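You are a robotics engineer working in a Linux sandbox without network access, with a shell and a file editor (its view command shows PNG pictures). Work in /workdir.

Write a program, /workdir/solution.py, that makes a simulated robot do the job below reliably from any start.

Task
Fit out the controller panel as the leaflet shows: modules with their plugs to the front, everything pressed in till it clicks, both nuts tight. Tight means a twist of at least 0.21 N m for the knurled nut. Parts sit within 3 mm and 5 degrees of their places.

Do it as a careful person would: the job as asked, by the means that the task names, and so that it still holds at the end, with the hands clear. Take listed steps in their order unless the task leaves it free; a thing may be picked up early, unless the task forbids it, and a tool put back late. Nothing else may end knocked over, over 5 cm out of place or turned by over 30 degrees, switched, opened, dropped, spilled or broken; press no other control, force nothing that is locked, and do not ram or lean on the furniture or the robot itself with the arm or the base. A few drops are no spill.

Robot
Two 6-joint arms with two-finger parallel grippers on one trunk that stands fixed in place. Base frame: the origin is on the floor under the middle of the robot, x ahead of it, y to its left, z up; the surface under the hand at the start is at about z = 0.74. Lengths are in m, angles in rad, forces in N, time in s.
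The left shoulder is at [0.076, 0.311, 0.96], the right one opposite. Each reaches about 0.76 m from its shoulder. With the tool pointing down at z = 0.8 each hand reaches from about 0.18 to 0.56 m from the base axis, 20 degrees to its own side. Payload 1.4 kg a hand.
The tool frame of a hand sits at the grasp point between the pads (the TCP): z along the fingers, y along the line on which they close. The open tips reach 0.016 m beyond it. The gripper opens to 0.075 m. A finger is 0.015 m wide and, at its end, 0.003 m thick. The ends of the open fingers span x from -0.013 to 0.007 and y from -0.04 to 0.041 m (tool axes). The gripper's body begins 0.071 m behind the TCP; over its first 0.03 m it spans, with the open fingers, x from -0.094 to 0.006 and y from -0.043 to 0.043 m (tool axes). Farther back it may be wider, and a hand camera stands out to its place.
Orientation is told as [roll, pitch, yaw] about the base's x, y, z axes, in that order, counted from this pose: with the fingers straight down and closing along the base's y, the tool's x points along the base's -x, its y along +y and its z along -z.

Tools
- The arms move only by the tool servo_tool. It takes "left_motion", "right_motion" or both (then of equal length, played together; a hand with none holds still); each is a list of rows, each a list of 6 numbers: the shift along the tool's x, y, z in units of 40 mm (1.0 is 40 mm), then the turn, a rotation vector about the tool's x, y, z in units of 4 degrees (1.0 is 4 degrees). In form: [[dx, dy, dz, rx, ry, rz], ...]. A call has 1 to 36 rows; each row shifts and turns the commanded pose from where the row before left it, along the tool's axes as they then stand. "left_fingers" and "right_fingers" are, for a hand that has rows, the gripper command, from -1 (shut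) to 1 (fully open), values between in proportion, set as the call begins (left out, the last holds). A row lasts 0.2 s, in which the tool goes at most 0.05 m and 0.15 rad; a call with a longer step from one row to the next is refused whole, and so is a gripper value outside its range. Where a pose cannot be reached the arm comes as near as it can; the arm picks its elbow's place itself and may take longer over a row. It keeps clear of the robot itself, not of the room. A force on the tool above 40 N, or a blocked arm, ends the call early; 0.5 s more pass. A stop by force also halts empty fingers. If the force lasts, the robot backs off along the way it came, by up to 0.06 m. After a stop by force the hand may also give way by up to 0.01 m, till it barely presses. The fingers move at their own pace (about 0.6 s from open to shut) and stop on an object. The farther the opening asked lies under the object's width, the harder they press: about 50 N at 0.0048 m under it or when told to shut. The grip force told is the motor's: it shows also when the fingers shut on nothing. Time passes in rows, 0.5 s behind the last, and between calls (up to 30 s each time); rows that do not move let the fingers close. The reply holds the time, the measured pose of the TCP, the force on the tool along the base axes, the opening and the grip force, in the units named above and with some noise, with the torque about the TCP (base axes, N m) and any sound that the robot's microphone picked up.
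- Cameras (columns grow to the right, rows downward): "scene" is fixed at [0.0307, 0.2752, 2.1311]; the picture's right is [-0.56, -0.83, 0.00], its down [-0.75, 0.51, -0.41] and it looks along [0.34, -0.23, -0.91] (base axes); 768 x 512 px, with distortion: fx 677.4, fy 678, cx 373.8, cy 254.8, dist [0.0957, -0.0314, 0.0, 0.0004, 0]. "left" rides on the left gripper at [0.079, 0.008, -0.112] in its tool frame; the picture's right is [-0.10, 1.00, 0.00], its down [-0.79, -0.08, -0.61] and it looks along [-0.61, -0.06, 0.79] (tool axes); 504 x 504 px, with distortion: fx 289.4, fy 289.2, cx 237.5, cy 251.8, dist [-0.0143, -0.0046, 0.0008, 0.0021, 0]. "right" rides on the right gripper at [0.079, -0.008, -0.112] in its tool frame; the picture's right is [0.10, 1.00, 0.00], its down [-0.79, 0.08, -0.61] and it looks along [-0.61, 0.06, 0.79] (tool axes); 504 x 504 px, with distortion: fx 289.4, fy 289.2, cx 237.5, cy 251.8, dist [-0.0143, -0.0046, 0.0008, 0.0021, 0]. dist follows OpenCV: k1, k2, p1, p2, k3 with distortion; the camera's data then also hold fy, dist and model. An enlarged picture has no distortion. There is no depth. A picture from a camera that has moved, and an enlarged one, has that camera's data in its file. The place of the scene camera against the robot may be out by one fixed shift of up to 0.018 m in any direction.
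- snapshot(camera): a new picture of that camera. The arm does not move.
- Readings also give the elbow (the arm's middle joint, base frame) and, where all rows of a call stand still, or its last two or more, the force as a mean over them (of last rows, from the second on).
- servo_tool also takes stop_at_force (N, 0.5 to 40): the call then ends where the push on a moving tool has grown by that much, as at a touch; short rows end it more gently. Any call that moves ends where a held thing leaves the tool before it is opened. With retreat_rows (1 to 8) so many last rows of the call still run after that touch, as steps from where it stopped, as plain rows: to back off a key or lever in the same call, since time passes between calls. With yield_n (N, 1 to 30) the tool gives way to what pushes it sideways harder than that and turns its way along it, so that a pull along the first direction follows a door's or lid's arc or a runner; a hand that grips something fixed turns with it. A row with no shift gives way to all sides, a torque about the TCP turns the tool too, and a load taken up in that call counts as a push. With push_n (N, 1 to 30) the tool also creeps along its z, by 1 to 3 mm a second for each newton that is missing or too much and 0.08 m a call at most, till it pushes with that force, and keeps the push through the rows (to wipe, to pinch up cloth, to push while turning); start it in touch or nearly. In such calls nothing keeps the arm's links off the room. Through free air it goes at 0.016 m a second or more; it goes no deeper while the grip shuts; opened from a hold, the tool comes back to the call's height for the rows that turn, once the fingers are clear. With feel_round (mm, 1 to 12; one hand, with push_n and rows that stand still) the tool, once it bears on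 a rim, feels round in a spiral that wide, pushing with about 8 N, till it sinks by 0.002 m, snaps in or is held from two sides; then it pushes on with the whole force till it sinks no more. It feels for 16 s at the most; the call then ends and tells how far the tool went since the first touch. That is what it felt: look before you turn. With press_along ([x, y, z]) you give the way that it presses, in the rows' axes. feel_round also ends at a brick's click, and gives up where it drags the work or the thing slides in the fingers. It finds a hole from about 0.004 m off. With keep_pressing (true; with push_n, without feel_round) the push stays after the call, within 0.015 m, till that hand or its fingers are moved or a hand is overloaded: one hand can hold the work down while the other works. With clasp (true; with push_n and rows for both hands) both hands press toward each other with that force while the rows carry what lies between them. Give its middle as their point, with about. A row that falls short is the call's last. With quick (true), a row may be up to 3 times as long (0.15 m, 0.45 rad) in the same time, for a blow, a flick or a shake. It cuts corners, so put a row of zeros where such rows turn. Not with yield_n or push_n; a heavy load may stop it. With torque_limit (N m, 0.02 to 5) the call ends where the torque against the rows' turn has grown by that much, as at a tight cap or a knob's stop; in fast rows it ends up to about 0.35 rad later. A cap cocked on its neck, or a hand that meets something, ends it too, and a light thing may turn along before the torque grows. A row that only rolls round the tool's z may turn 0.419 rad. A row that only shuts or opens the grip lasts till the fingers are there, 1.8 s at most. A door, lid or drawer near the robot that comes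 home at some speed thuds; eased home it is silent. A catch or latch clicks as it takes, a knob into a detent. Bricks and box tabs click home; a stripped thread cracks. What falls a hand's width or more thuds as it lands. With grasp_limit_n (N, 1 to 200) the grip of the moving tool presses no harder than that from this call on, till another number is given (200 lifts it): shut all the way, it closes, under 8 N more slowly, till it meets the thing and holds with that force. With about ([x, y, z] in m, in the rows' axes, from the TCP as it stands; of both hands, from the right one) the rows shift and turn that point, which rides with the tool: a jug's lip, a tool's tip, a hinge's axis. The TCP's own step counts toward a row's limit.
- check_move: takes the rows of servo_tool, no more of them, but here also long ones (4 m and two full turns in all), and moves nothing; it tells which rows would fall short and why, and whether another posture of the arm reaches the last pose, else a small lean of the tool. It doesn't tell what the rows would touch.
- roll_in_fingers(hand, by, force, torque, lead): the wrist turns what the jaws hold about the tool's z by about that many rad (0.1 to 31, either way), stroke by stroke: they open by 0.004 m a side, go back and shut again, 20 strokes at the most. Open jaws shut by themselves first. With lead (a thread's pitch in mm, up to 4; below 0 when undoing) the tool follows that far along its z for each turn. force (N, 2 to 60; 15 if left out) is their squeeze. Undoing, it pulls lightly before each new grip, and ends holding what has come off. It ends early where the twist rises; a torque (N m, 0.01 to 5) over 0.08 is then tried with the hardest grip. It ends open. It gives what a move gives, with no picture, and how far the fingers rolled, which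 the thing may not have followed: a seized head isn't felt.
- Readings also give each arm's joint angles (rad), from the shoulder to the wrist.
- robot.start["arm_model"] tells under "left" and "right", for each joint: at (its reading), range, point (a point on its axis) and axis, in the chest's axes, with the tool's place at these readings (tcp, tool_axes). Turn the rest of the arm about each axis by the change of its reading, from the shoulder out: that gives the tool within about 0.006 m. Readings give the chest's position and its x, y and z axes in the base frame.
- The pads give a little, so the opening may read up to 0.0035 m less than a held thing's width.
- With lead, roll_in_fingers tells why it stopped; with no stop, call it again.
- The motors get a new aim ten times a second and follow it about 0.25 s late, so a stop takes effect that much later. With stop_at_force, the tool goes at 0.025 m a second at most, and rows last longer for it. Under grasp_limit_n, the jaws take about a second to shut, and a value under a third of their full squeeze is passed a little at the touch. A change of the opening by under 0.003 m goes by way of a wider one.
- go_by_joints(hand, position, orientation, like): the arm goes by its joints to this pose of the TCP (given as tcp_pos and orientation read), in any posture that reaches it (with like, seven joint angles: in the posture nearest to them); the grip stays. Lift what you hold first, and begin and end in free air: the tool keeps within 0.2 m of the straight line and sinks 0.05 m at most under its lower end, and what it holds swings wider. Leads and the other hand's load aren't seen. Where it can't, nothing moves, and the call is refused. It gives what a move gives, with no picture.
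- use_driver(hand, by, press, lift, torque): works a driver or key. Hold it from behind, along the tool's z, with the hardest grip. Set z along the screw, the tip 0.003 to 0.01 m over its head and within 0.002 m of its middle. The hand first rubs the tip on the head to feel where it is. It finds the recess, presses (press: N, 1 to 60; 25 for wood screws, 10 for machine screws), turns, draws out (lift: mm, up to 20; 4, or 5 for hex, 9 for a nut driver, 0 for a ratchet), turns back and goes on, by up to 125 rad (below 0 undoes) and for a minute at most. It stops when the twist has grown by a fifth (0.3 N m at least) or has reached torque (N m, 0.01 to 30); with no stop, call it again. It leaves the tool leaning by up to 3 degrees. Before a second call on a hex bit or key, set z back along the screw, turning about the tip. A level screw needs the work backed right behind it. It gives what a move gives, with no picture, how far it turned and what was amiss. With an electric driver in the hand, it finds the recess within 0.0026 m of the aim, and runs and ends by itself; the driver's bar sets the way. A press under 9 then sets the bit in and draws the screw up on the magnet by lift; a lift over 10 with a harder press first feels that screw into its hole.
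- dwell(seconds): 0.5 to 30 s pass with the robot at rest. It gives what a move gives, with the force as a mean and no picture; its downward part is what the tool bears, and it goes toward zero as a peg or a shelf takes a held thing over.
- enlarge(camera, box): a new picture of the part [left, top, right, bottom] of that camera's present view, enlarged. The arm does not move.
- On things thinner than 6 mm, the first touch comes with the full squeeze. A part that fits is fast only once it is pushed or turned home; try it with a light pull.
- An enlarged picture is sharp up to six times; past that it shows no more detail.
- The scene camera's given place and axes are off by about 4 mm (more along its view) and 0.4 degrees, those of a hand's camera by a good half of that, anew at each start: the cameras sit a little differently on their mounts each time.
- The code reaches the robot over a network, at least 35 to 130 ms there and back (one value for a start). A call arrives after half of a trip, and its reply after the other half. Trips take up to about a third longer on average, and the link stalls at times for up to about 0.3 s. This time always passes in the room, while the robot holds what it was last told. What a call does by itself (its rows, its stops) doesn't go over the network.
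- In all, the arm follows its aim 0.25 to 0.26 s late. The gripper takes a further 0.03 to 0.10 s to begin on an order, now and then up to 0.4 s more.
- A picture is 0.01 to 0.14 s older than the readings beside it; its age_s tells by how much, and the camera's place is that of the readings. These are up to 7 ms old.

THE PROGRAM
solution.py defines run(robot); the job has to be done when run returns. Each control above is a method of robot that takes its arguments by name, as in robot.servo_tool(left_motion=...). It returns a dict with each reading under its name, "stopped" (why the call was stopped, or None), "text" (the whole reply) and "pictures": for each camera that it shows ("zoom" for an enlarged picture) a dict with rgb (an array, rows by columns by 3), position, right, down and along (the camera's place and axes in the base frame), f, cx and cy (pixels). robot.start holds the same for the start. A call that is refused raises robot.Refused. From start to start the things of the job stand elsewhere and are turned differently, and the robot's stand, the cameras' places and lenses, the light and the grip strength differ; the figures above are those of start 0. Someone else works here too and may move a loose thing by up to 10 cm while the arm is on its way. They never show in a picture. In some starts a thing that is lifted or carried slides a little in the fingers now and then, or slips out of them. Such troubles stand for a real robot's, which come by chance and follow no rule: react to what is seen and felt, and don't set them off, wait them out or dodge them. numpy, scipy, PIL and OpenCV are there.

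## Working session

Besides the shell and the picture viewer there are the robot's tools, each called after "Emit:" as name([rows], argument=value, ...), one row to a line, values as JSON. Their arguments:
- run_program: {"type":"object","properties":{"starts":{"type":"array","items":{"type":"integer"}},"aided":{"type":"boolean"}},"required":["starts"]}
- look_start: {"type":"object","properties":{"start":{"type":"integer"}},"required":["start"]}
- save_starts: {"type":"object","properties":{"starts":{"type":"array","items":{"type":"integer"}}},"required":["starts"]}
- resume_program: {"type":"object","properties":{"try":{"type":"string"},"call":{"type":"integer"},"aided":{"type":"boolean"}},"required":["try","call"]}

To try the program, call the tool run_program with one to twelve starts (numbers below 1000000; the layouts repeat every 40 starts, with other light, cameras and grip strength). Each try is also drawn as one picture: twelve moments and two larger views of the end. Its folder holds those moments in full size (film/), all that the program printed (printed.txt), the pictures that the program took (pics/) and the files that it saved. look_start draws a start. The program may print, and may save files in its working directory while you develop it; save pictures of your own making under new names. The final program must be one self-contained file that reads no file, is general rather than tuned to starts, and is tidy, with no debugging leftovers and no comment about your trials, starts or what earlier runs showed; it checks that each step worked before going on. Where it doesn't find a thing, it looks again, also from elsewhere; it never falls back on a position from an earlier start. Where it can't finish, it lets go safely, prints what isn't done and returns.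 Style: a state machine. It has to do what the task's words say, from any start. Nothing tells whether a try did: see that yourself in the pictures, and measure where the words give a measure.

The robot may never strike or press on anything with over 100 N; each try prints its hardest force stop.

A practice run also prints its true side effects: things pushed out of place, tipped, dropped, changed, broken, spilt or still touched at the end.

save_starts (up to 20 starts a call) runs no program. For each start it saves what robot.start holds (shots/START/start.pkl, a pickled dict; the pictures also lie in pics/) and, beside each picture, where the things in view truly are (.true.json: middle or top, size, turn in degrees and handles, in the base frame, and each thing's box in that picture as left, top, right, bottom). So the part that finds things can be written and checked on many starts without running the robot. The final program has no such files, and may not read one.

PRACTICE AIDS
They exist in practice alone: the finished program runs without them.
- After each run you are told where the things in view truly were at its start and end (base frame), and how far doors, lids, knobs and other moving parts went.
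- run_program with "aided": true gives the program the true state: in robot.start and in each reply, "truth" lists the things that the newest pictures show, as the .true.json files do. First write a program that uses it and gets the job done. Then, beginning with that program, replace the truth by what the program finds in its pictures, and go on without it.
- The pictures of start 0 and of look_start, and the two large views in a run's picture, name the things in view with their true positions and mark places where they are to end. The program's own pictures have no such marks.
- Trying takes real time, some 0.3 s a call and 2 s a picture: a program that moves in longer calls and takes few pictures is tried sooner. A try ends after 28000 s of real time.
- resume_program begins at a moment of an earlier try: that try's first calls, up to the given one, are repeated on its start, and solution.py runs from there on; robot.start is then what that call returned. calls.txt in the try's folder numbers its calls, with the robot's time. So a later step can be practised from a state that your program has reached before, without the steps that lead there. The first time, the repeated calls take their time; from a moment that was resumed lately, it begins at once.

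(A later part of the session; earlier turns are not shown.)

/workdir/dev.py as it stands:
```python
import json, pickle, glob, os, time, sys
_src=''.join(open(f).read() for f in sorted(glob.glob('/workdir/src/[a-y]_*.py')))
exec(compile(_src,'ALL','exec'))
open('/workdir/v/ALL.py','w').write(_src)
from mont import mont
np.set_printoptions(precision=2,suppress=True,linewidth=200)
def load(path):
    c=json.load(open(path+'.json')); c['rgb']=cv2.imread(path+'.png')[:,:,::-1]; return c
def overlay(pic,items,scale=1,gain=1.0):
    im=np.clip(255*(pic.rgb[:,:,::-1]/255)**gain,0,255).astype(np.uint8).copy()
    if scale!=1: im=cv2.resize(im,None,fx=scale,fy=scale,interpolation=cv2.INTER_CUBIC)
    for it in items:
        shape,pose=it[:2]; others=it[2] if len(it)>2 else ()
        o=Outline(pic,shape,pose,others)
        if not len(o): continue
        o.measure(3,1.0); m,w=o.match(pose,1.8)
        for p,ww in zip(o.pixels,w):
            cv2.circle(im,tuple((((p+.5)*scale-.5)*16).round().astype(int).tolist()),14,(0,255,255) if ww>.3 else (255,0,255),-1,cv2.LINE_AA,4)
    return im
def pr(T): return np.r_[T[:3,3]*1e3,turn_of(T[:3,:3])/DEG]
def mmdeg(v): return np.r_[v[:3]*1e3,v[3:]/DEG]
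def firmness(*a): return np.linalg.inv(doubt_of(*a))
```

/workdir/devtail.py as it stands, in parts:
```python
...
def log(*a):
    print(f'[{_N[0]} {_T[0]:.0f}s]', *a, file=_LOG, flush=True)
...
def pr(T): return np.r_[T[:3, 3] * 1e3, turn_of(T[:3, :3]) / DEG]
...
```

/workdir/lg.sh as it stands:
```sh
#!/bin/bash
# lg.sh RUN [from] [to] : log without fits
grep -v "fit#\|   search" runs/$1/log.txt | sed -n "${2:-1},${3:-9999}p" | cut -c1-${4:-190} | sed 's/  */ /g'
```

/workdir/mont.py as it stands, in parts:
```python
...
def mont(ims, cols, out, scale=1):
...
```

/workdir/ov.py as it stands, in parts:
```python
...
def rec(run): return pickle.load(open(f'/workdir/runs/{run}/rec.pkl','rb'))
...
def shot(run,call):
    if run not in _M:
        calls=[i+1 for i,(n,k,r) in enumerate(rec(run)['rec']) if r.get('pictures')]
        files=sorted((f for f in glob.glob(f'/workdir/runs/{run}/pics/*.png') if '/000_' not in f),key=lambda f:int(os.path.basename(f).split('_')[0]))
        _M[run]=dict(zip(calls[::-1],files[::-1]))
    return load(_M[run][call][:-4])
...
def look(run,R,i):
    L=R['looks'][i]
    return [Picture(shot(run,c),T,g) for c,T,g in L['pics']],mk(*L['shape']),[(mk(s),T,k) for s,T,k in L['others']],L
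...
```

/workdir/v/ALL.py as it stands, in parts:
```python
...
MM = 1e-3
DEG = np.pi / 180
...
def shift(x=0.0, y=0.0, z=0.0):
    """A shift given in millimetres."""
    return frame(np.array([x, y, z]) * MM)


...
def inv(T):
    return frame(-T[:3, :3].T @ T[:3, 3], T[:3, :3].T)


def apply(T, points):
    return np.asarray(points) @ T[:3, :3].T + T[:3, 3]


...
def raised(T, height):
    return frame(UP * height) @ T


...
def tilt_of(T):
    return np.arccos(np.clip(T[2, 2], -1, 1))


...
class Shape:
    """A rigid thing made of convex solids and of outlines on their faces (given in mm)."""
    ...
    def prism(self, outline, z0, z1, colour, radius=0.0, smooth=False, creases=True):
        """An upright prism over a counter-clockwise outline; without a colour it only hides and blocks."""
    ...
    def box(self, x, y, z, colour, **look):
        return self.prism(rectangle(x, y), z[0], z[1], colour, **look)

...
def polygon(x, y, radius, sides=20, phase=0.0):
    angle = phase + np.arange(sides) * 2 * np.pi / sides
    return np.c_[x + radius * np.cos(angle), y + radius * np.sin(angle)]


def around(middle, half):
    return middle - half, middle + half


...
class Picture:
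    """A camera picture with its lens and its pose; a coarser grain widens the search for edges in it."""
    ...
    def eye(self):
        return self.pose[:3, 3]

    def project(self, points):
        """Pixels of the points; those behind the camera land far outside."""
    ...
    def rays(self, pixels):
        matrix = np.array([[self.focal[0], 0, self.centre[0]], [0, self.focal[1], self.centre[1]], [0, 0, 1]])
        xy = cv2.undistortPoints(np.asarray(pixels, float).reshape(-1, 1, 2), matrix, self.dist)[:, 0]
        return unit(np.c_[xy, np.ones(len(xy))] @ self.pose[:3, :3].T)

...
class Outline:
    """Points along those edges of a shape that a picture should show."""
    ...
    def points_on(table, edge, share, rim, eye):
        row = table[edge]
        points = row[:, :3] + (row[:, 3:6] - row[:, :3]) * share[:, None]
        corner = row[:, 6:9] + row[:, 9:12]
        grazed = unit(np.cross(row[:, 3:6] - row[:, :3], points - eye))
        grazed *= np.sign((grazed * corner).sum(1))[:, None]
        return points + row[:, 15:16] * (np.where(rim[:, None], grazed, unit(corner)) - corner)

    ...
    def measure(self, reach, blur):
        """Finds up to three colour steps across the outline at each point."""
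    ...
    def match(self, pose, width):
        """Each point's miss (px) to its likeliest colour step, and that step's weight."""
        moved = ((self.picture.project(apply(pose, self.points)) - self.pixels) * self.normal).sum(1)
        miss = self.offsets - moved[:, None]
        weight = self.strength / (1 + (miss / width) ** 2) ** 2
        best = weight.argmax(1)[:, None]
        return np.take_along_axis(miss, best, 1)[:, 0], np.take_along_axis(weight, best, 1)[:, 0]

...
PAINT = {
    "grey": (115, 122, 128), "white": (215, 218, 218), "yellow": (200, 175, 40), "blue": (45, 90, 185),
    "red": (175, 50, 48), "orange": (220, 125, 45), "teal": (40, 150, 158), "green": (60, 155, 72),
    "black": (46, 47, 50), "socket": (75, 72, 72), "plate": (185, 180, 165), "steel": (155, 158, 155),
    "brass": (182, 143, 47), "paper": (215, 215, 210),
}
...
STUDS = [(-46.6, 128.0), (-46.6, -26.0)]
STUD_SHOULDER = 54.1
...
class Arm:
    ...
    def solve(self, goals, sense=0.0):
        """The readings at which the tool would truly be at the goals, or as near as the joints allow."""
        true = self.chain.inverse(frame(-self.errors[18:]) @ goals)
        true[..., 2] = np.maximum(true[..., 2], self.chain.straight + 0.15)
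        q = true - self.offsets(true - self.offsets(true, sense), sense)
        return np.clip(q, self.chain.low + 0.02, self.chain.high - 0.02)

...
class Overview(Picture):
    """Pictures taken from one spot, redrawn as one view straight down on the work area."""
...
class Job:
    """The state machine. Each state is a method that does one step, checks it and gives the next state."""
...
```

View /workdir/v/a.png

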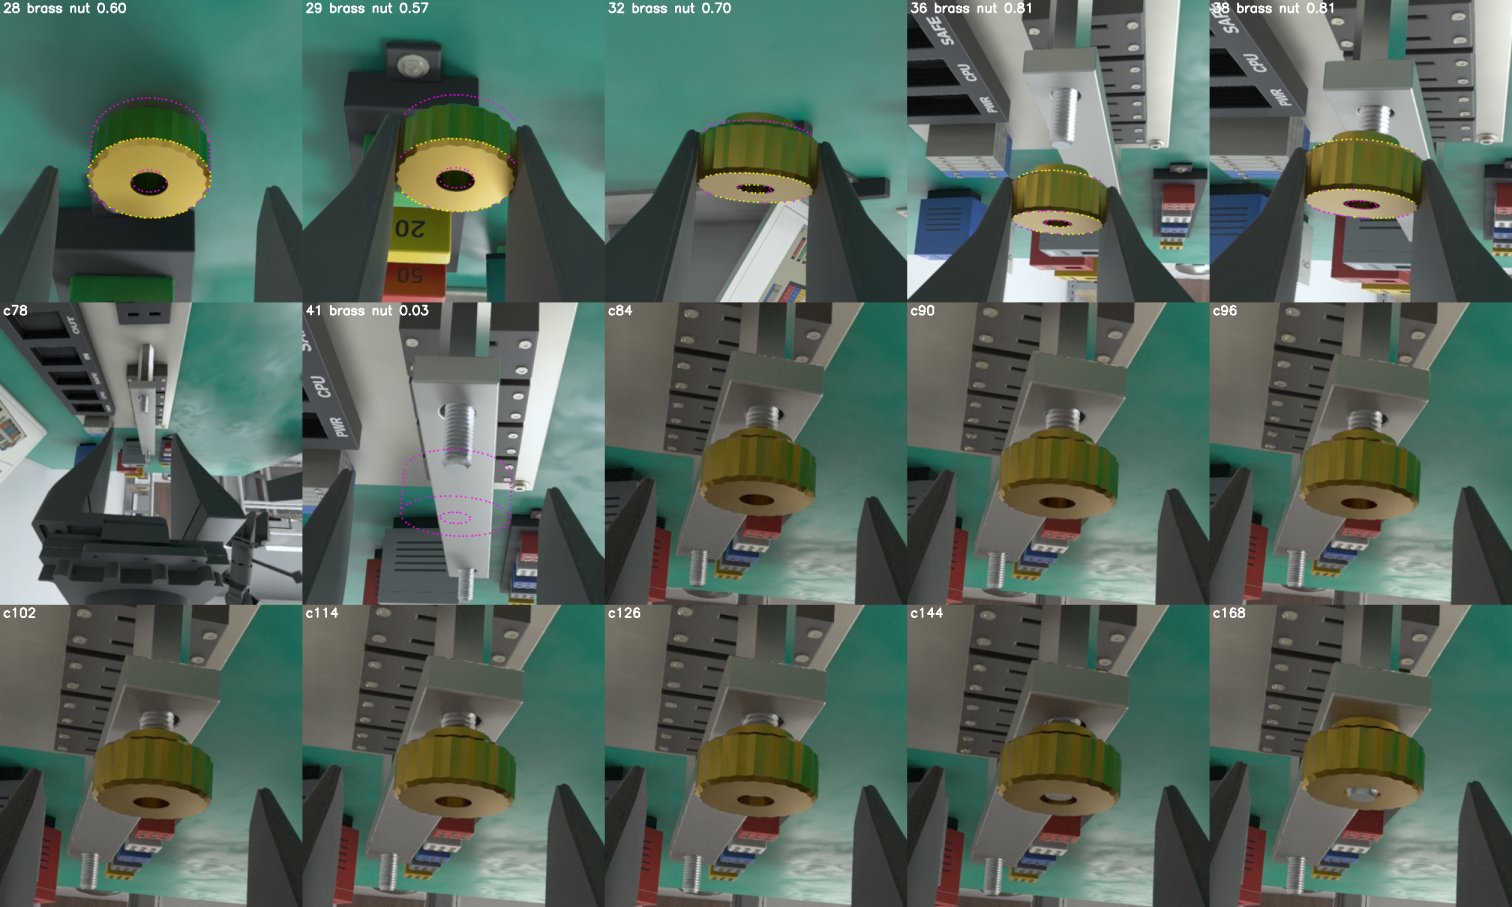

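```bash
cd /workdir; cat > t3.py <<'E'
from ov import *
run='010_start7';R=rec(run)
# nut dims with the axis fixed on the stud
from scipy.optimize import minimize
def ring(r,z,any_=False):
    s=Shape().prism(polygon(0,0,r,32),z[0],z[1],PAINT['brass'],smooth=True);return s
ims=[]
for i in (39,59,69,81):
    pics,S,O,L=look(run,R,i);P=L['pose'];p=pics[0]
    A=P@shift(*STUDS[1],STUD_SHOULDER+8)
    def back(px,z):
        r=p.rays(px);e=apply(inv(A),p.eye);r=r@A[:3,:3];return (e+r*((z*MM-e[2])/r[:,2:]))/MM
    im=np.clip(255*(p.rgb[:,:,::-1]/255)**.6,0,255).astype(np.uint8).copy()
    N=R['looks'][i+1]['pose'];top=(inv(A)@N)[2,3]/MM+12;print(i,'top',top,(inv(A)@N)[:2,3]/MM)
    for r,z,c in ((14,top,(0,255,255)),(4.2,top,(0,255,255)),(14,top-11,(255,0,255)),(8,top-15,(255,255,0)),(4.5,0,(0,0,255))):
        for q in p.project(apply(A,np.c_[polygon(0,0,r,48),np.full(48,z)]*MM)): cv2.circle(im,tuple((q*16).round().astype(int).tolist()),14,c,-1,cv2.LINE_AA,4)
    ims.append(im[100:420,80:420])
mont(ims,4,'v/a.png',1.2)
for s in (6,2,10,7):
    R=rec(f'010_start{s}');lines=open(f'runs/010_start{s}/log.txt').read().split('\n')
    for l in lines:
        if '== start_thread' in l:
            c=int(l[1:].split()[0])
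            print('start',s,c)
            for n,k,r in R['rec'][c-2:c+5]:
                if n!='servo_tool':continue
                h='right' if 'right_motion' in k else 'left'
                print('  ',len(k[h+'_motion']),np.array(r[h+'_tcp_pos'])*1e3,np.degrees(r[h+'_orientation']).round(1),r[h+'_wrist_force'],r[h+'_opening'],r.get('heard'),r['stopped'])
E
python t3.py
```

```text
39 top 22.531953940686844 [ 0.4  -0.09]
59 top 17.35082112366869 [0.12 0.14]
69 top 15.796637946722692 [-0.13 -0.77]
81 top 15.633257355966201 [ 0.05 -0.09]
start 6 71
   11 [526.1 -12.7 830. ] [ -0.7 -39.   75.7] [2.2, 0.0, 5.6] 0.0265 None None
   16 [511.5   3.9 833.9] [ -5.6 -40.9 -10.6] [-4.4, -5.4, 4.3] 0.0265 None None
   3 [513.4   3.2 836.7] [ -5.5 -41.1 -10.9] [-2.8, -4.1, -3.8] 0.0265 None None
   2 [512.8   1.8 836.6] [ -5.9 -40.8 -10.7] [-1.4, -0.1, -0.5] 0.0265 None None
   2 [513.3   2.1 837. ] [ -5.7 -40.9 -10.8] [0.7, 1.0, 0.4] 0.0495 None None
   5 [515.3   3.4 863.7] [ -5.3 -41.2 -11.1] [3.9, 3.8, -2.3] 0.0495 None None
start 2 114
   11 [521.9 154.2 840.1] [ -2.  -23.4   3.5] [2.0, -1.5, 7.9] 0.0252 None None
   16 [526.9 159.5 838.9] [  2.4 -22.7 -88.2] [-3.7, -0.4, 3.6] 0.0252 None None
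   3 [528.4 157.6 841.9] [  3.  -22.8 -88.5] [2.2, -0.8, -2.0] 0.0252 None None
   2 [529.9 157.8 841.8] [  3.3 -22.9 -88.7] [2.7, -0.9, -0.3] 0.0252 None None
   2 [529.9 157.6 841.9] [  3.4 -22.9 -88.7] [2.5, -0.7, 0.1] 0.0502 None None
   5 [530.2 157.4 867.5] [  4.  -22.9 -89. ] [0.2, 0.4, -1.6] 0.0502 None None
start 2 172
   12 [525.4   4.4 826.1] [ -1.5 -36.3  80.8] [4.5, 1.9, 4.8] 0.0252 None None
   16 [521.3   9.6 828.7] [ -1.4 -38.2  -8.8] [-7.1, -5.9, 3.9] 0.0252 None None
   3 [523.    9.6 831.5] [ -1.2 -38.4  -9.2] [-2.9, -1.9, -3.7] 0.0252 None None
   2 [522.4   8.8 830.5] [ -1.3 -38.2  -9.2] [-1.3, -1.2, -2.1] 0.0252 None None
   2 [523.8   9.3 832. ] [ -1.1 -38.4  -9.4] [-1.4, -1.7, -1.2] 0.0502 None None
   5 [525.8  11.7 859.9] [ -0.5 -38.7  -9.6] [-1.0, -1.2, -0.9] 0.0502 None None
start 10 111
   11 [518.5  -3.5 840.9] [  1.3 -39.2  73. ] [-2.4, -1.3, 4.8] 0.0264 None None
   16 [513.1  14.2 839.6] [  5.2 -36.9 -18.9] [-1.1, -2.0, 3.2] 0.0262 None None
   3 [517.5  15.8 844.1] [  6.9 -38.  -20.1] [1.0, -1.1, -2.2] 0.0262 None None
   2 [517.8  15.  841.9] [  7.  -38.  -20.2] [-3.0, -2.0, 0.2] 0.0262 None None
   2 [517.7  15.3 842.3] [  7.  -38.  -20.2] [3.0, 2.4, -0.2] 0.0503 None None
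   5 [517.1  15.4 870.1] [  7.5 -38.3 -20.5] [-0.1, -0.4, -1.9] 0.0503 None None
start 7 75
   11 [524.7   1.3 830.7] [ -0.1 -39.5  71.1] [3.6, 2.3, 3.3] 0.0266 None None
   16 [519.8   9.5 827.5] [  1.8 -36.2 -19.7] [-3.6, -3.1, 4.0] 0.0265 None None
   3 [521.6   8.8 829.9] [  2.  -36.5 -19.8] [-4.6, -5.0, -3.9] 0.0265 None None
   2 [521.    8.6 829.2] [  1.9 -36.3 -19.7] [0.5, 0.3, -0.9] 0.0265 None None
   2 [520.8   9.  829.1] [  1.8 -36.3 -19.6] [-0.5, -0.4, -1.3] 0.0505 None None
   5 [523.7  10.2 859.7] [  2.8 -36.6 -20.2] [-0.5, -1.0, -1.9] 0.0505 None None
```

View /workdir/v/a.png

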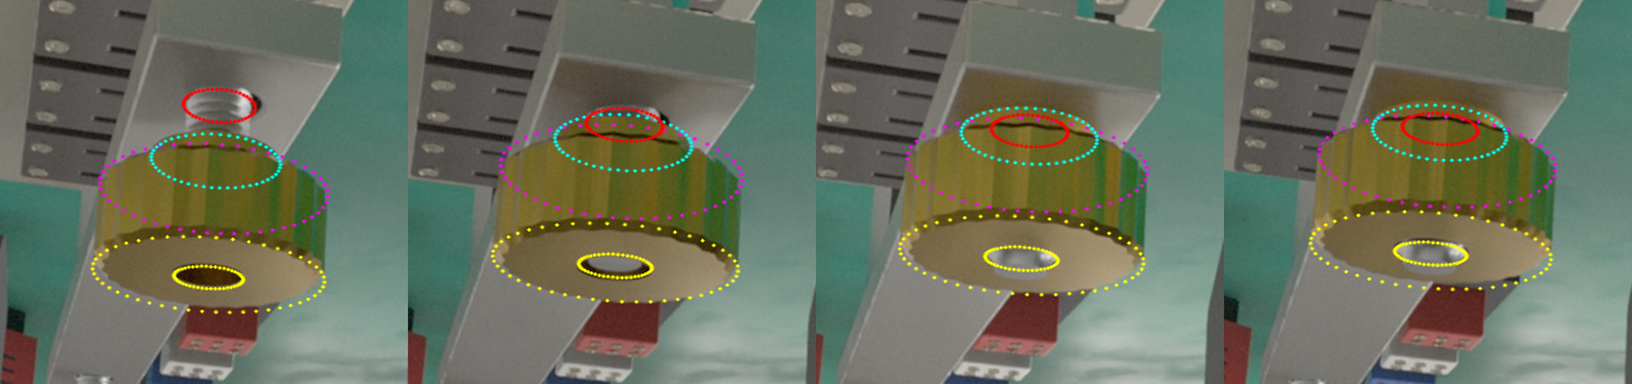

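```bash
cd /workdir; grep " stroke " runs/010_start7/log.txt | sed 's/  */ /g' | sed 's/W \[.*\] T/T/' | cut -c1-170 | tail -12;  grep " stroke " runs/010_start6/log.txt | sed 's/  */ /g' | sed 's/W \[.*\] T/T/' | cut -c1-170;  ./lg.sh 010_start10 2 2 2000 | tr '|' '\n' | head -30 | tr '\n' '|' | cut -c1-900; grep search runs/010_start10/log.txt | head -24 | awk '{printf "%s %s %s; ", $4,$5,$6}'
```

```text
[141 262s] stroke open 25.5 grip 12.0 head -29.6 tcp [-4.2 1.1 24.9] lag [ 6.4 14.9 15.3 3.5 9.1 11.5] T [12. 2. 4.] F [-5.8 -5.7 2.2]
[147 275s] stroke open 26.1 grip 12.3 head -29.5 tcp [-4.8 2.1 24.4] lag [ 4.4 18. 8.7 9.4 9.4 10.5] T [7. 1. 7.] F [-2.1 -0.8 -0.4]
[153 290s] stroke open 25.3 grip 14.9 head -29.1 tcp [-6.2 1.9 28.4] lag [ 4. 21.4 21.8 -11.6 13.8 17.6] T [ 6. -1. 10.] F [-7.7 -6.7 2.6]
[159 304s] stroke open 26.5 grip 12.9 head -29.7 tcp [-5.2 1.5 23.7] lag [ 5.6 11.7 22.6 -6. 12. 6.8] T [11. -5. 7.] F [-6.9 -8. 1.1]
[165 318s] stroke open 27.1 grip 14.1 head -29.5 tcp [-4.3 1.2 25.4] lag [ 7.4 12.7 27.7 -9.6 13.7 14.1] T [14. -7. 12.] F [-7.9 -7.1 2.3]
[171 332s] stroke open 27.5 grip 7.5 head -29.5 tcp [-4.6 1.3 24. ] lag [ 6.6 23.8 2.9 11.6 12.7 13.3] T [10. 4. 5.] F [-4.9 -5.2 1.6]
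[177 347s] stroke open 25.5 grip 9.4 head -29.2 tcp [-6. 1.1 24.9] lag [ 6.3 28.4 0.2 6.9 17. 17.3] T [4. 7. 9.] F [-6.2 -5.8 0.3]
[183 362s] stroke open 27.3 grip 12.0 head -29.3 tcp [-5. 1.7 23. ] lag [ 5.3 17.7 13.3 2.5 12.2 15.1] T [12. -1. 14.] F [-7.3 -6.9 2. ]
[189 377s] stroke open 27.4 grip 10.8 head -29.1 tcp [-4.5 0.8 22. ] lag [ 6.9 21.5 2. 14.5 11.7 21.9] T [ 8. 1. 19.] F [-6. -6. 0.6]
[195 392s] stroke open 27.4 grip 10.3 head -29.1 tcp [-4.5 1.5 21.8] lag [ 8.4 16.3 13.3 6.7 20.3 22.6] T [12. 6. 12.] F [-4.5 -3.9 -0.1]
[201 408s] stroke open 11.2 grip 0.2 head -15.1 tcp [-24.4 5.5 13.3] lag [0. 0. 0. 0. 0. 0.] T [-3. 6. -4.] F [2.8 4.1 0.3]
[207 423s] stroke open 27.5 grip 12.3 head -29.2 tcp [-4.9 0.7 19.6] lag [ 8.1 29.4 -23. 35.8 17.1 21.1] T [-8. 14. 8.] F [-3.5 -3.6 0.1]
[83 141s] stroke open 7.4 grip 13.2 head -21.6 tcp [-5.8 2.2 32. ] lag [ 2.9 28.7 -22.4 28. 8. 18.9] T [ 1. 9. 14.] F [4.5 3.8 2.1]
[89 154s] stroke open 0.0 grip 5.3 head 39.8 tcp [-6.6 -5.7 33.9] lag [0. 0. 0. 0. 0. 0.] T [ 4. -2. -5.] F [-3.6 -1.5 -0.4]
[95 167s] stroke open 0.0 grip 20.3 head -21.9 tcp [-4.6 1.8 35.1] lag [ 5.2 29.2 -11.3 18.6 8.4 14.1] T [7. 3. 9.] F [-7.1 -6.7 1.2]
[101 180s] stroke open 0.0 grip 44.9 head -21.7 tcp [-4.5 0.9 35.7] lag [ 6.1 28.7 -7.8 14.3 7.7 19.6] T [3. 0. 6.] F [-7.2 -6. 1.4]
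[107 192s] stroke open 7.4 grip 46.4 head 71.7 tcp [-1.5 -7.7 30.9] lag [0. 0. 0. 0. 0. 0.] T [ -1. -4. -26.] F [-6.8 -2.7 -2.8]
[9 6s] panel [564. 38. 740. 0. 0. 0.] | plug rack [ 470. 345. 740. 0. 0. -180.] | fuse rack [ 556. -206. 740. -0. -0. 0.] | rest [ 650. -226. 740. 0. 0. -179.] | grey module [540. 249. 740. -0. 0. -18.] | white module [679. 382. 740. -0. 0. 13.] | yellow module [553. 396. 740. -0. 0. 8.] | blue module [679. 265. 740. -0. 0. 21.] | red module [529. 331. 740. -0. 0. -21.] | grey plug [470. 371. 743. -0. -0. -0.] | white plug [470. 295. 743. -0. 0. -1.] | yellow plug [470. 409. 743. 0. -0. 0.] | blue plug [470. 333. 743. -0. 0. -0.] | red plug [470. 257. 743. -0. 0. -1.] | orange relay [ 404. -288. 740. 0. 0. 10.] | teal relay [ 378. -103. 740. 0. -0. 15.] | teal relay [ 452. -323. 740. -0. 0. -6.] | orange relay [ 418. -149. 740. 0. 0. -2.] | yellow fuse [ 556. -217. 743. 0. 0. -0.] | green fuse [ 556. -255. 743. 0. 0. 0.] | red fuse [ 556. -179. 743. 0. 0. 0.] | steel bar [745. -80. 745. 
panel 0.91 ; grey module 0.92; white module 0.89; yellow module 0.85; blue module 0.93; red module 0.89; plug rack 0.61; fuse rack 0.41; steel bar 0.58; orange relay 0.72; teal relay 0.76; teal relay 0.74; orange relay 0.69; yellow fuse 0.97; green fuse 0.95; red fuse 0.91; grey plug 0.96; white plug 0.96; yellow plug 0.96; blue plug 0.96; red plug 0.93; brass nut 0.65; brass nut 0.63; rest 0.86 ; 
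```

```bash
cd /workdir; cat > sv.py <<'E'
"""sv.py RUN... : overview with found things for a run's first scene view"""
from ov import *
def tiles(run):
    R=rec(run);out=[]
    for i,(n,k,r) in enumerate(R['rec']):
        if k.get('camera')=='scene': out.append(Picture(shot(run,i+1)))
        elif out: break
    return out
def survey(run):
    view=Overview(tiles(run))
    class Rb: pass
    r=Rb();r.start=pickle.load(open('shots/0/start.pkl','rb'));j=Job(r);j.scene_view=lambda:view
    scores={};_s=search
    def s2(v,t,k):
        f=_s(v,t,k);scores[t]=f.score;return f
    import dev;dev.search=s2;j.survey();dev.search=_s
    return j,view,scores
if __name__=='__main__':
    ims=[]
    for run in sys.argv[1:]:
        j,view,sc=survey(run)
        print(run,' '.join(f'{t.name.split()[0][:3]}{t.name.split()[-1][0]}:{s:.2f}' for t,s in sc.items()))
        for t in j.things:
            if t.pose is not None and ('bar' in t.name or 'nut' in t.name): print('   ',t.name,pr(t.pose).round(),round(tilt_of(t.pose)/DEG))
        ims.append(overlay(view,[(t.shape,t.pose) for t in j.things if t.pose is not None],gain=.7)[100:800,130:1450])
    mont(ims,1,'v/a.png',1 if len(ims)<3 else .7)
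E
python sv.py 010_start10 010_start7
```

```text
010_start10 panp:0.91 grem:0.92 whim:0.89 yelm:0.85 blum:0.93 redm:0.89 plur:0.61 fusr:0.41 steb:0.58 orar:0.72 tear:0.76 tear:0.74 orar:0.69 yelf:0.97 gref:0.95 redf:0.91 grep:0.96 whip:0.96 yelp:0.96 blup:0.96 redp:0.93 bran:0.65 bran:0.63 resr:0.86
    steel bar [745. -80. 745.  16.  14.  87.] 19
    brass nut [ 546. -338.  740.   -0.    0.   -3.] 0
    brass nut [ 535. -387.  740.   -0.   -0.   -1.] 0
010_start7 panp:0.82 grem:0.96 whim:0.85 yelm:0.87 blum:0.93 redm:0.96 plur:0.58 fusr:0.82 steb:0.96 orar:0.80 tear:0.70 tear:0.69 orar:0.70 yelf:0.99 gref:0.98 redf:0.99 grep:0.90 whip:0.94 yelp:0.86 blup:0.96 redp:0.95 bran:0.76 bran:0.75 resr:0.92
    steel bar [ 689. -251.  746.   -3.   -3.   92.] 4
    brass nut [ 570. -365.  740.   -0.   -0.  -11.] 0
    brass nut [ 624. -277.  740.   -0.   -0.  -12.] 0
```

View /workdir/v/a.png

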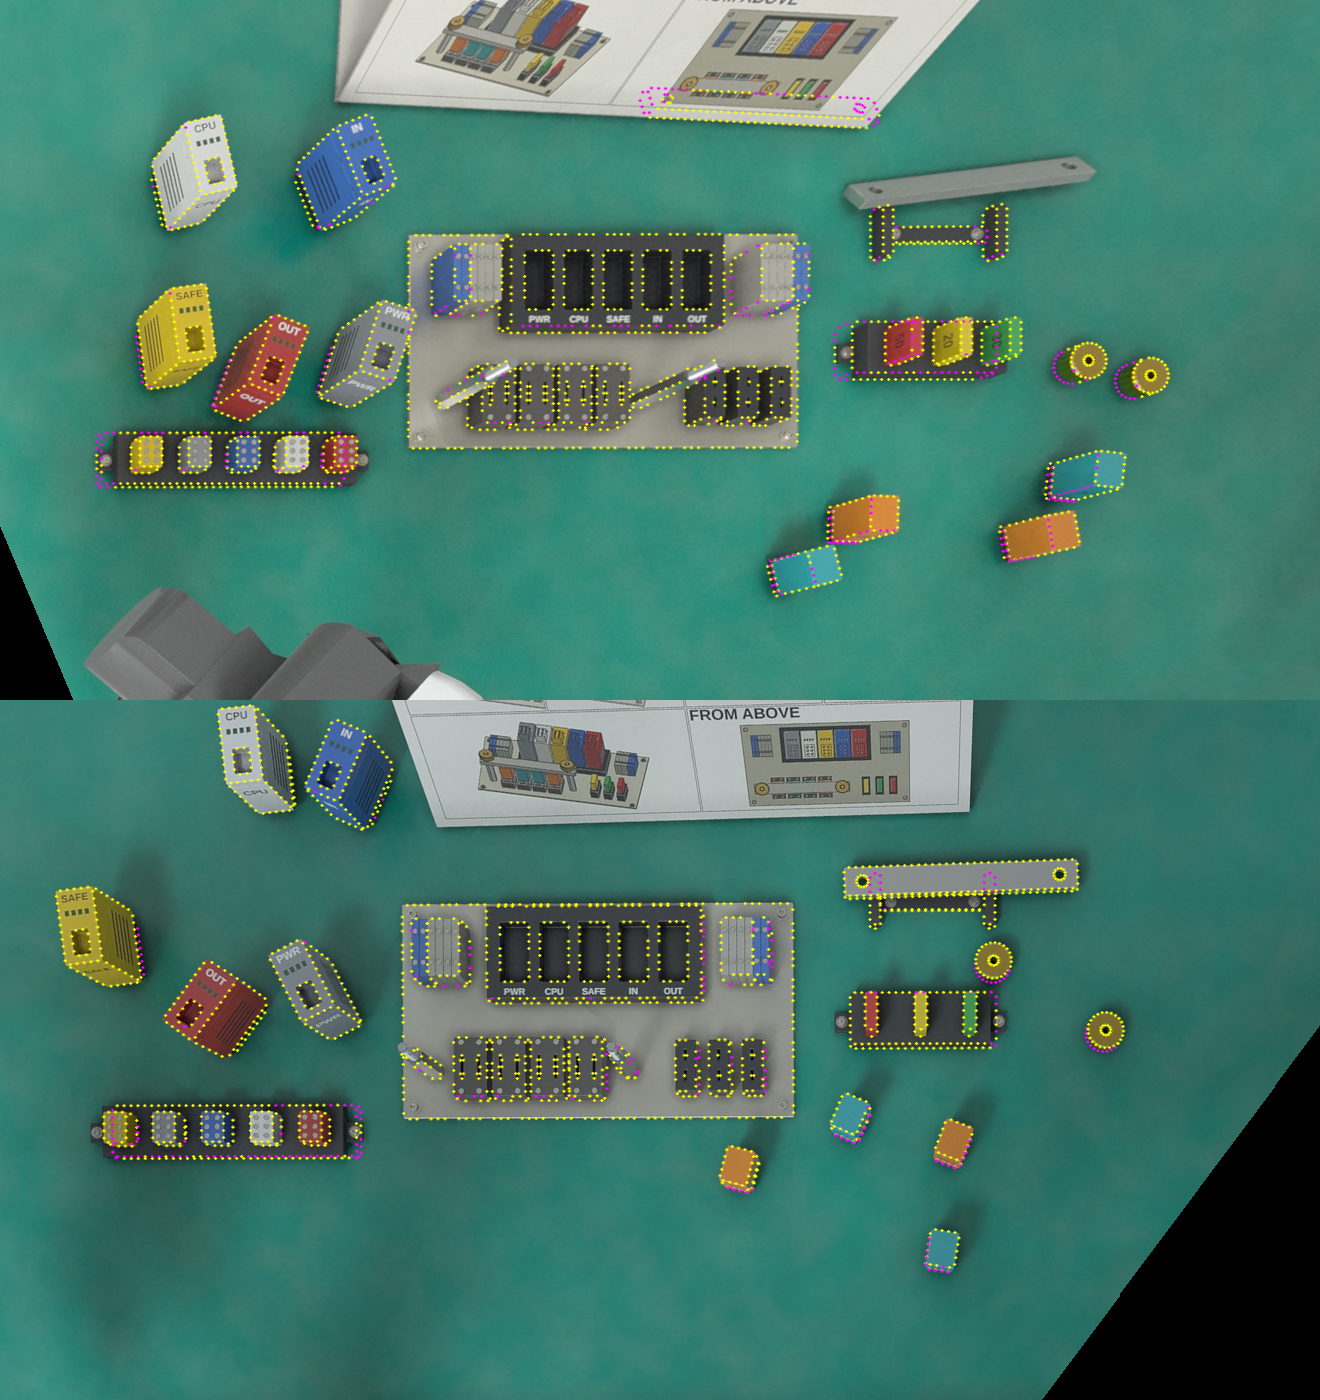

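```bash
cd /workdir; for s in 1 3 5 0; do echo "# $s"; grep -A4 "== check" runs/010_start$s/log.txt | grep "== check\|off seat" | sed 's/  */ /g; s/^\[[0-9]* [0-9]*s\] //; s/== check //' | paste - - | awk '{print}' | uniq -w 12 | cut -c1-90; done; ./lg.sh 010_start1 8 999 130 | grep "miss\|snap\|== \(plan\|press\|back\|look\|find\|rec\)\|hold vs" | sed 's/^\[[0-9]* [0-9]*s\] //; s/F \[.*//; s/>> servo_tool None heard://' | tr '\n' ' ' | sed 's/== plan/\n/g'
```

```text
# 1
grey module	off seat [-1.2 0. 0.7 0.1 0.4 0.2]
white module	off seat [-0.2 -0. 4.4 5.7 -0.1 -0. ]
yellow module	off seat [ 0.7 -0.2 1.6 4.9 -0. 0.1]
blue module	off seat [ 0.4 -0.1 3.9 4.9 -0.8 -0.1]
red module	off seat [ 1.3 -0.7 4.2 6.3 1.7 0.2]
grey plug	off seat [-1.3 -0.1 1. -0. 0.1 -0.2]
white plug	off seat [-0.2 -0.1 -0.1 0.5 0.1 -0.7]
yellow plug	off seat [ 0.9 -0.1 -0.3 -0.2 -0.9 -0.3]
blue plug	off seat [ 1.1 0. -0.5 0.3 0.1 0.3]
red plug	off seat [0.4 0. 0.3 1.6 0.6 0.5]
# 3
orange relay	off seat [ 0.3 0.1 0.7 0.4 -1.8 0.2]
teal relay	off seat [-0.4 1.1 0.8 -0.6 -0.6 1.1]
orange relay	off seat [-0. -1.6 1.5 0.2 0.7 -1.2]
yellow fuse	off seat [ 0. -0.1 0.8 -0. -1.3 -0.4]
green fuse	off seat [-0.1 0.1 0.3 -0.2 0.3 0.5]
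red fuse	off seat [ 0.8 0.1 -0.9 -0.1 0.1 -0.2]
# 5
orange relay	off seat [-0.1 0.6 2.5 0.1 -0.2 0.5]
teal relay	off seat [ 0.1 0.9 1.5 0.2 -0.1 0.7]
orange relay	off seat [-0.1 -1. 2.2 1.6 0.3 0.1]
yellow fuse	off seat [-0.7 -0.1 0.8 -0.4 0.2 -0.3]
green fuse	off seat [-0. -0. -0.1 0. 0.6 -0.2]
red fuse	off seat [ 0.4 0. -0.6 -0.2 0.3 -0.3]
# 0
grey module	off seat [-0.2 0. 0.4 0.2 0.3 -0. ]
grey plug	off seat [-0.2 0.1 0.3 -0.1 0.3 -0.9]

 grey module opening 27.6 hold vs plan [ 2.6 0.6 1.6 0.5 -0.8 -0.1] miss [ 0.6 -0. -1. 0.2 -0.3 0.1]   snap 
 white module opening 27.6 hold vs plan [ 1.6 0.9 4.5 0.8 -0.1 0. ] miss [ 0.3 -0.1 -1.2 -0.1 -0.3 -0.2]  == press white module  snap 
 yellow module opening 27.4 hold vs plan [ 3.9 0.5 1.5 0.4 -0.2 0.2] miss [ 0.7 -0.1 -1.5 -0.2 -0.2 -0.4]  == press yellow module  snap 
 blue module opening 27.4 hold vs plan [ 0.4 -0.2 1.7 -0.1 -1.1 -0.2] miss [ 0.7 -0.1 -0.8 -0.2 -0.1 -0. ]  == press blue module 
 red module opening 27.4 hold vs plan [ 1.3 0.1 1.2 0.1 -0.1 0.2] miss [-0.5 -0.3 -0.3 -0.1 0. 0.1]  == press red module == press red module  snap 
 grey plug opening 16.9 hold vs plan [-0.6 0. -1.2 -0.2 0.3 -0.1] miss [ 1.5 -3.5 0.5 -0.5 -0.8 -0.8]  miss [-0.2 0.4 -2.7 0.5 0.1 1. ]   snap 
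 white plug opening 17.2 hold vs plan [-0.2 -0.5 -0.4 -1.9 1.5 -0. ] miss [ 1.3 0. -1.4 0.7 0.2 0.2]   snap 
 yellow plug opening 17.2 hold vs plan [ 3.2 -0.4 -0. -1.5 1.2 -0.2] miss [ 0.6 -0.8 -1.5 0.1 -1.3 -3.3]   snap 
 blue plug opening 17.0 hold vs plan [ 1.6 -0.1 0.1 -0.6 -0.1 -0. ] miss [ 1.5 -0.2 -1.4 0.3 -1.5 -0.1]   snap 
 red plug opening 17.0 hold vs plan [ 1. -0.1 0.4 -0.3 -0.1 0.1] miss [-1. -0.4 -0.6 -0.8 -0.8 0.1]  
```

```bash
cd /workdir; ./lg.sh 010_start1 | awk '/== plan blue module/,/== plan grey plug/' | cut -c1-120 | grep -v "== choose\|== carry\|== hover\|== approach"; ./lg.sh 010_start1 | tail -14; ./lg.sh 010_start3 8 999 130 | grep "miss\|snap\|== \(plan\|press\|back\|look\|find\|rec\)\|hold vs\|lean.*from" | sed 's/^\[[0-9]* [0-9]*s\] //; s/F \[.*//; s/>> servo_tool None heard://; s/tip.*//' | tr '\n' ' ' | sed 's/== plan/\n/g'
```

```text
[101 146s] == plan blue module
[101 146s] left lean 50 from 20 to 1 tip [ 3. 0. 50.] skew 0 seat dz 6 cost 4.2
[103 150s] == pick blue module
[110 157s] opening 27.4 hold vs plan [ 0.4 -0.2 1.7 -0.1 -1.1 -0.2]
[110 157s] left lean 49 to 1 tip [ 3. 0. 48.] skew 0 seat dz 6 cost 2.4
[114 163s] == land blue module
[116 166s] in place [ 0.7 -0.1 9.4 4.3 -0.2 -0.1]
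[116 166s] miss [ 0.7 -0.1 -0.8 -0.2 -0.1 -0. ] F [ 1.4 -3.4 4.5]
[116 166s] == push blue module
[118 168s] in place [-0.3 0.2 4. 4.6 -0.3 0.1]
[118 168s] read [-2. 0.4 0.2 4.5 0. -0.1] hardest 12.8
[118 168s] == let_go blue module
[121 173s] == check blue module
[122 173s] off seat [ 0.4 -0.1 3.9 4.9 -0.8 -0.1]
[122 173s] == press blue module
[126 182s] >> servo_tool stopped in row 5 (left hand): the arm was blocked (hand on something outside); the commanded po
[128 184s] == check blue module
[129 184s] off seat [ 0.1 -2.1 0.1 -0.4 1.4 -0.6]
[129 184s] == fitted blue module
[129 184s] == plan red module
[129 184s] left lean 55 from -22 to 1 tip [ 4. 0. 50.] skew 0 seat dz 6 cost 4.2
[131 188s] == pick red module
[137 195s] opening 27.4 hold vs plan [ 1.3 0.1 1.2 0.1 -0.1 0.2]
[137 195s] left lean 55 to 0 tip [ 3. -0. 49.] skew 0 seat dz 6 cost 3.5
[141 200s] == land red module
[143 204s] in place [-0.9 -0.1 9.5 4.5 0.6 0.3]
[143 204s] miss [-0.5 -0.3 -0.3 -0.1 0. 0.1] F [-1.9 0.8 2.6]
[143 204s] == push red module
[145 206s] in place [0.4 0. 5.3 4.4 0.7 0.2]
[145 206s] read [-1.6 -0.8 1.5 4.6 0.7 0. ] hardest 12.5
[145 206s] == let_go red module
[148 211s] == check red module
[149 211s] off seat [ 1.3 -0.7 4.2 6.3 1.7 0.2]
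[149 211s] == press red module
[153 219s] >> servo_tool stopped in row 5 (left hand): the arm was blocked (hand on something outside); the commanded po
[154 222s] >> servo_tool stopped in row 10 (left hand): the arm was blocked (hand on something outside); the commanded p
[156 225s] == check red module
[157 225s] off seat [ 0. -2.5 1.2 -1.8 3.7 -0.2]
[157 225s] == press red module
[161 232s] >> servo_tool None heard: snap
[163 235s] == check red module
[164 235s] off seat [ 0.8 -2.3 -0.3 3. 0.3 -0.3]
[164 235s] == fitted red module
[164 235s] == plan grey plug
[250 352s] left lean 50 to 0 tip [1. 0. 8.] skew 0 seat dz 0 cost 0.2
[250 352s] == hover red plug
[254 357s] == land red plug
[256 361s] in place [-1.6 -0.5 4.7 -0.8 2.9 -0.2]
[256 361s] miss [-1. -0.4 -0.6 -0.8 -0.8 0.1] F [-7.7 6.1 4. ]
[256 361s] == push red plug
[257 363s] >> servo_tool stopped in row 5 (left hand): the arm was blocked; the commanded pose is now the measured one heard: snap | stopped in row 5 (left hand): the arm was blocked; the
[257 363s] read [1.1 0.6 0.2 0.6 2.4 0.2] hardest 11.7
[257 363s] == let_go red plug
[260 367s] == check red plug
[261 367s] off seat [0.4 0. 0.3 1.6 0.6 0.5]
[261 367s] == fitted red plug
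[261 367s] == choose red plug
[261 367s] == finish red plug

 orange relay left lean 35 from -42 to -0  opening 20.9 hold vs plan [0.6 0. 0.8 0.1 0.3 0. ] miss [-1.1 -0.1 -0.9 0.2 -0.2 0. ]   snap 
 teal relay right lean 50 from 79 to 90  opening 27.1 hold vs plan [ 0.4 -3.4 -0.1 -4.1 -0.8 0. ] miss [ 5.4 1.3 0.8 0.6 -0.6 -0.2]  miss [-0.7 -0.7 -0.7 -0.1 0.5 -0.1]   snap 
 teal relay right lean 45 from -49 to 90  opening 27.1 hold vs plan [ 0. -0.6 2.3 -3.7 -0.1 -0.2] miss [ 0.3 -1.1 0.2 0.3 0.2 -0.1]   snap 
 orange relay right lean 40 from 61 to 90  opening 27.1 hold vs plan [-0.1 -0.8 1.6 1.2 -0.1 1.1] miss [ 0.7 1.1 0.5 0.1 -0.2 0.2]  miss [-0.4 -1.6 -0.3 -0.1 0. 0.1]   snap 
 yellow fuse right lean 20 from -0 to -0  opening 8.0 hold vs plan [ 0.6 0.3 -0.1 0.6 0.6 0.1] miss [-0.9 0.1 -2. 0.1 -0.1 -0.2]   snap 
 green fuse right lean 20 from -0 to -0  opening 8.0 hold vs plan [2.2 0.2 1.9 0.2 0.3 0.1] miss [-0.2 0. -2.8 0.3 0.2 0.2]   snap 
 red fuse right lean 20 from -0 to -0  opening 8.0 hold vs plan [ 1.8 0.2 0. 0.1 -0.5 -0.1] miss [ 1.6 0.3 -3. 0.3 -0.2 0.1]   snap 
```

```bash
cd /workdir; cat > t4.py <<'E'
from ov import *
from scipy.optimize import least_squares
def seated(run,kind):
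    R=rec(run);out=[];lines=open(f'runs/{run}/log.txt').read().split('\n')
    for i,l in enumerate(lines):
        if '== check' in l and kind in l and 'fit#' in lines[i+2]:
            k=int(lines[i+2].split('fit#')[1].split()[0]);off=np.array(lines[i+3].split('[')[2].strip(' ]').split(),float)
            if kind=='module' and abs(off[3])>4: continue
            pics,S,O,L=look(run,R,k);out.append((pics[0],raised(L['guess'],-MM),O,L['name'].split()[0]))
    return out
def relay(p,paint):
    s=Shape().box(around(p[4],p[0]),around(0,p[1]),(p[5],p[2]),paint,radius=p[3]);return s
kind=sys.argv[1];V=sum((seated(f'010_start{s}',kind) for s in (0,1,3,5)),[]);print(len(V))
p0=np.array(dict(relay=[13.8,11,41,2,0,9.4],module=[28,14,64,1,0,10],plug=[12,9,22,1.6,0,6],fuse=[14.5,4.5,32,1.1,0,11])[kind],float)
p=p0.copy()
for it in range(3):
    A=[];b=[]
    for pic,T,O,c in V:
        o=Outline(pic,relay(p,PAINT[c]),T,O)
        if len(o)<10: continue
        o.measure(round((6 if it==0 else 3)*pic.grain),1.0);m,w=o.match(T,(3 if it==0 else 1.5)*pic.grain);eye=apply(inv(T),pic.eye);J=[]
        for k in range(6):
            q=p.copy();q[k]+=.05;pts=Outline.points_on(relay(q,PAINT[c]).table,o.edge,o.share,o.rim,eye)
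            J.append(((pic.project(apply(T,pts))-o.pixels)*o.normal).sum(1)/.05)
        w=np.sqrt(w*o.trust);A.append(np.array(J).T*w[:,None]);b.append(m*w)
    A=np.vstack(A);b=np.concatenate(b);p+=np.linalg.solve(A.T@A+np.eye(6)*5,A.T@b);print(kind,p,np.sqrt(np.diag(np.linalg.inv(A.T@A+np.eye(6)*5))),b.std())
E
for k in relay module plug fuse; do python t4.py $k | tail -1; done
```

```text
relay [13.94 11.01 40.3   1.25 -0.12  9.04] [0.02 0.02 0.03 0.07 0.01 0.04] 0.5789238342327344
module [27.55 13.96 64.21 -0.11 -0.1  10.7 ] [0.08 0.03 0.06 0.19 0.07 0.08] 0.49198737093138384
plug [12.17  8.87 21.56  0.44  0.14  6.63] [0.07 0.02 0.11 0.23 0.14 0.08] 0.652239940828597
fuse [14.73  4.51 32.42  1.43 -0.44 11.74] [0.09 0.02 0.18 0.3  0.14 0.14] 0.5887303088168199
```

```bash
cd /workdir; python - <<'E'
import json
for n in range(20):
    T=json.load(open(f'shots/{n}/pics/000_scene.true.json'))['things']
    print(n,[(t['centre'],t['yaw'],t.get('size')) for t in T if 'bar' in t['name']])
print([t for t in T if 'bar' in t['name']])
E
```

```text
0 [([0.667, -0.255, 0.754], -88.0, [0.182, 0.022, 0.008])]
1 [([0.671, -0.246, 0.751], -128.0, [0.182, 0.022, 0.008])]
2 [([0.669, -0.234, 0.754], -87.0, [0.182, 0.022, 0.008])]
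3 [([0.678, -0.272, 0.754], -79.0, [0.182, 0.022, 0.008])]
4 [([0.773, -0.217, 0.744], -97.0, [0.182, 0.022, 0.008])]
5 [([0.667, -0.255, 0.754], -87.0, [0.182, 0.022, 0.008])]
6 [([0.643, -0.232, 0.754], -91.0, [0.182, 0.022, 0.008])]
7 [([0.673, -0.257, 0.754], -88.0, [0.182, 0.022, 0.008])]
8 [([0.676, -0.254, 0.754], -97.0, [0.182, 0.022, 0.008])]
9 [([0.663, -0.273, 0.754], -94.0, [0.182, 0.022, 0.008])]
10 [([0.697, -0.254, 0.749], -83.0, [0.182, 0.022, 0.008])]
11 [([0.647, -0.233, 0.754], -91.0, [0.182, 0.022, 0.008])]
12 [([0.67, -0.152, 0.751], -111.0, [0.182, 0.022, 0.008])]
13 [([0.667, -0.271, 0.754], -87.0, [0.182, 0.022, 0.008])]
14 [([0.667, -0.253, 0.754], -94.0, [0.182, 0.022, 0.008])]
15 [([0.66, -0.249, 0.754], -90.0, [0.182, 0.022, 0.008])]
16 [([0.664, -0.238, 0.754], -85.0, [0.182, 0.022, 0.008])]
17 [([0.692, -0.277, 0.749], -101.0, [0.182, 0.022, 0.008])]
18 [([0.712, -0.25, 0.744], -99.0, [0.182, 0.022, 0.008])]
19 [([0.708, -0.222, 0.744], -94.0, [0.182, 0.022, 0.008])]
[{'name': 'hold-down bar', 'centre': [0.708, -0.222, 0.744], 'size': [0.182, 0.022, 0.008], 'yaw': -94.0, 'tilt': 0, 'foot_top_z': [0.74, 0.748], 'box': [518, 185, 604, 241]}]
```

```bash
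cd /workdir; python - <<'E'
import json
for n in range(20):
    T=json.load(open(f'shots/{n}/pics/000_scene.true.json'))['things']
    for t in T:
        if t.get('tilt',0)>0: print(n,t['name'],t['centre'],t['yaw'],t['tilt'],t['foot_top_z'])
E
cat > t5.py <<'E'
from sv import *
view=Overview(tiles('010_start1'));a=overlay(view,[],gain=.7)[150:450,850:1300]
view=Overview(tiles('010_start10'));b=overlay(view,[],gain=.7)[150:450,850:1300]
view=Overview(tiles('010_start6'));c=overlay(view,[],gain=.7)[200:500,850:1300]
mont([a,b,c],3,'v/a.png',1.1)
E
python t5.py
```

```text
1 hold-down bar [0.671, -0.246, 0.751] -128.0 5 [0.74, 0.762]
10 hold-down bar [0.697, -0.254, 0.749] -83.0 33 [0.74, 0.759]
12 hold-down bar [0.67, -0.152, 0.751] -111.0 5 [0.74, 0.762]
17 hold-down bar [0.692, -0.277, 0.749] -101.0 29 [0.74, 0.758]
```

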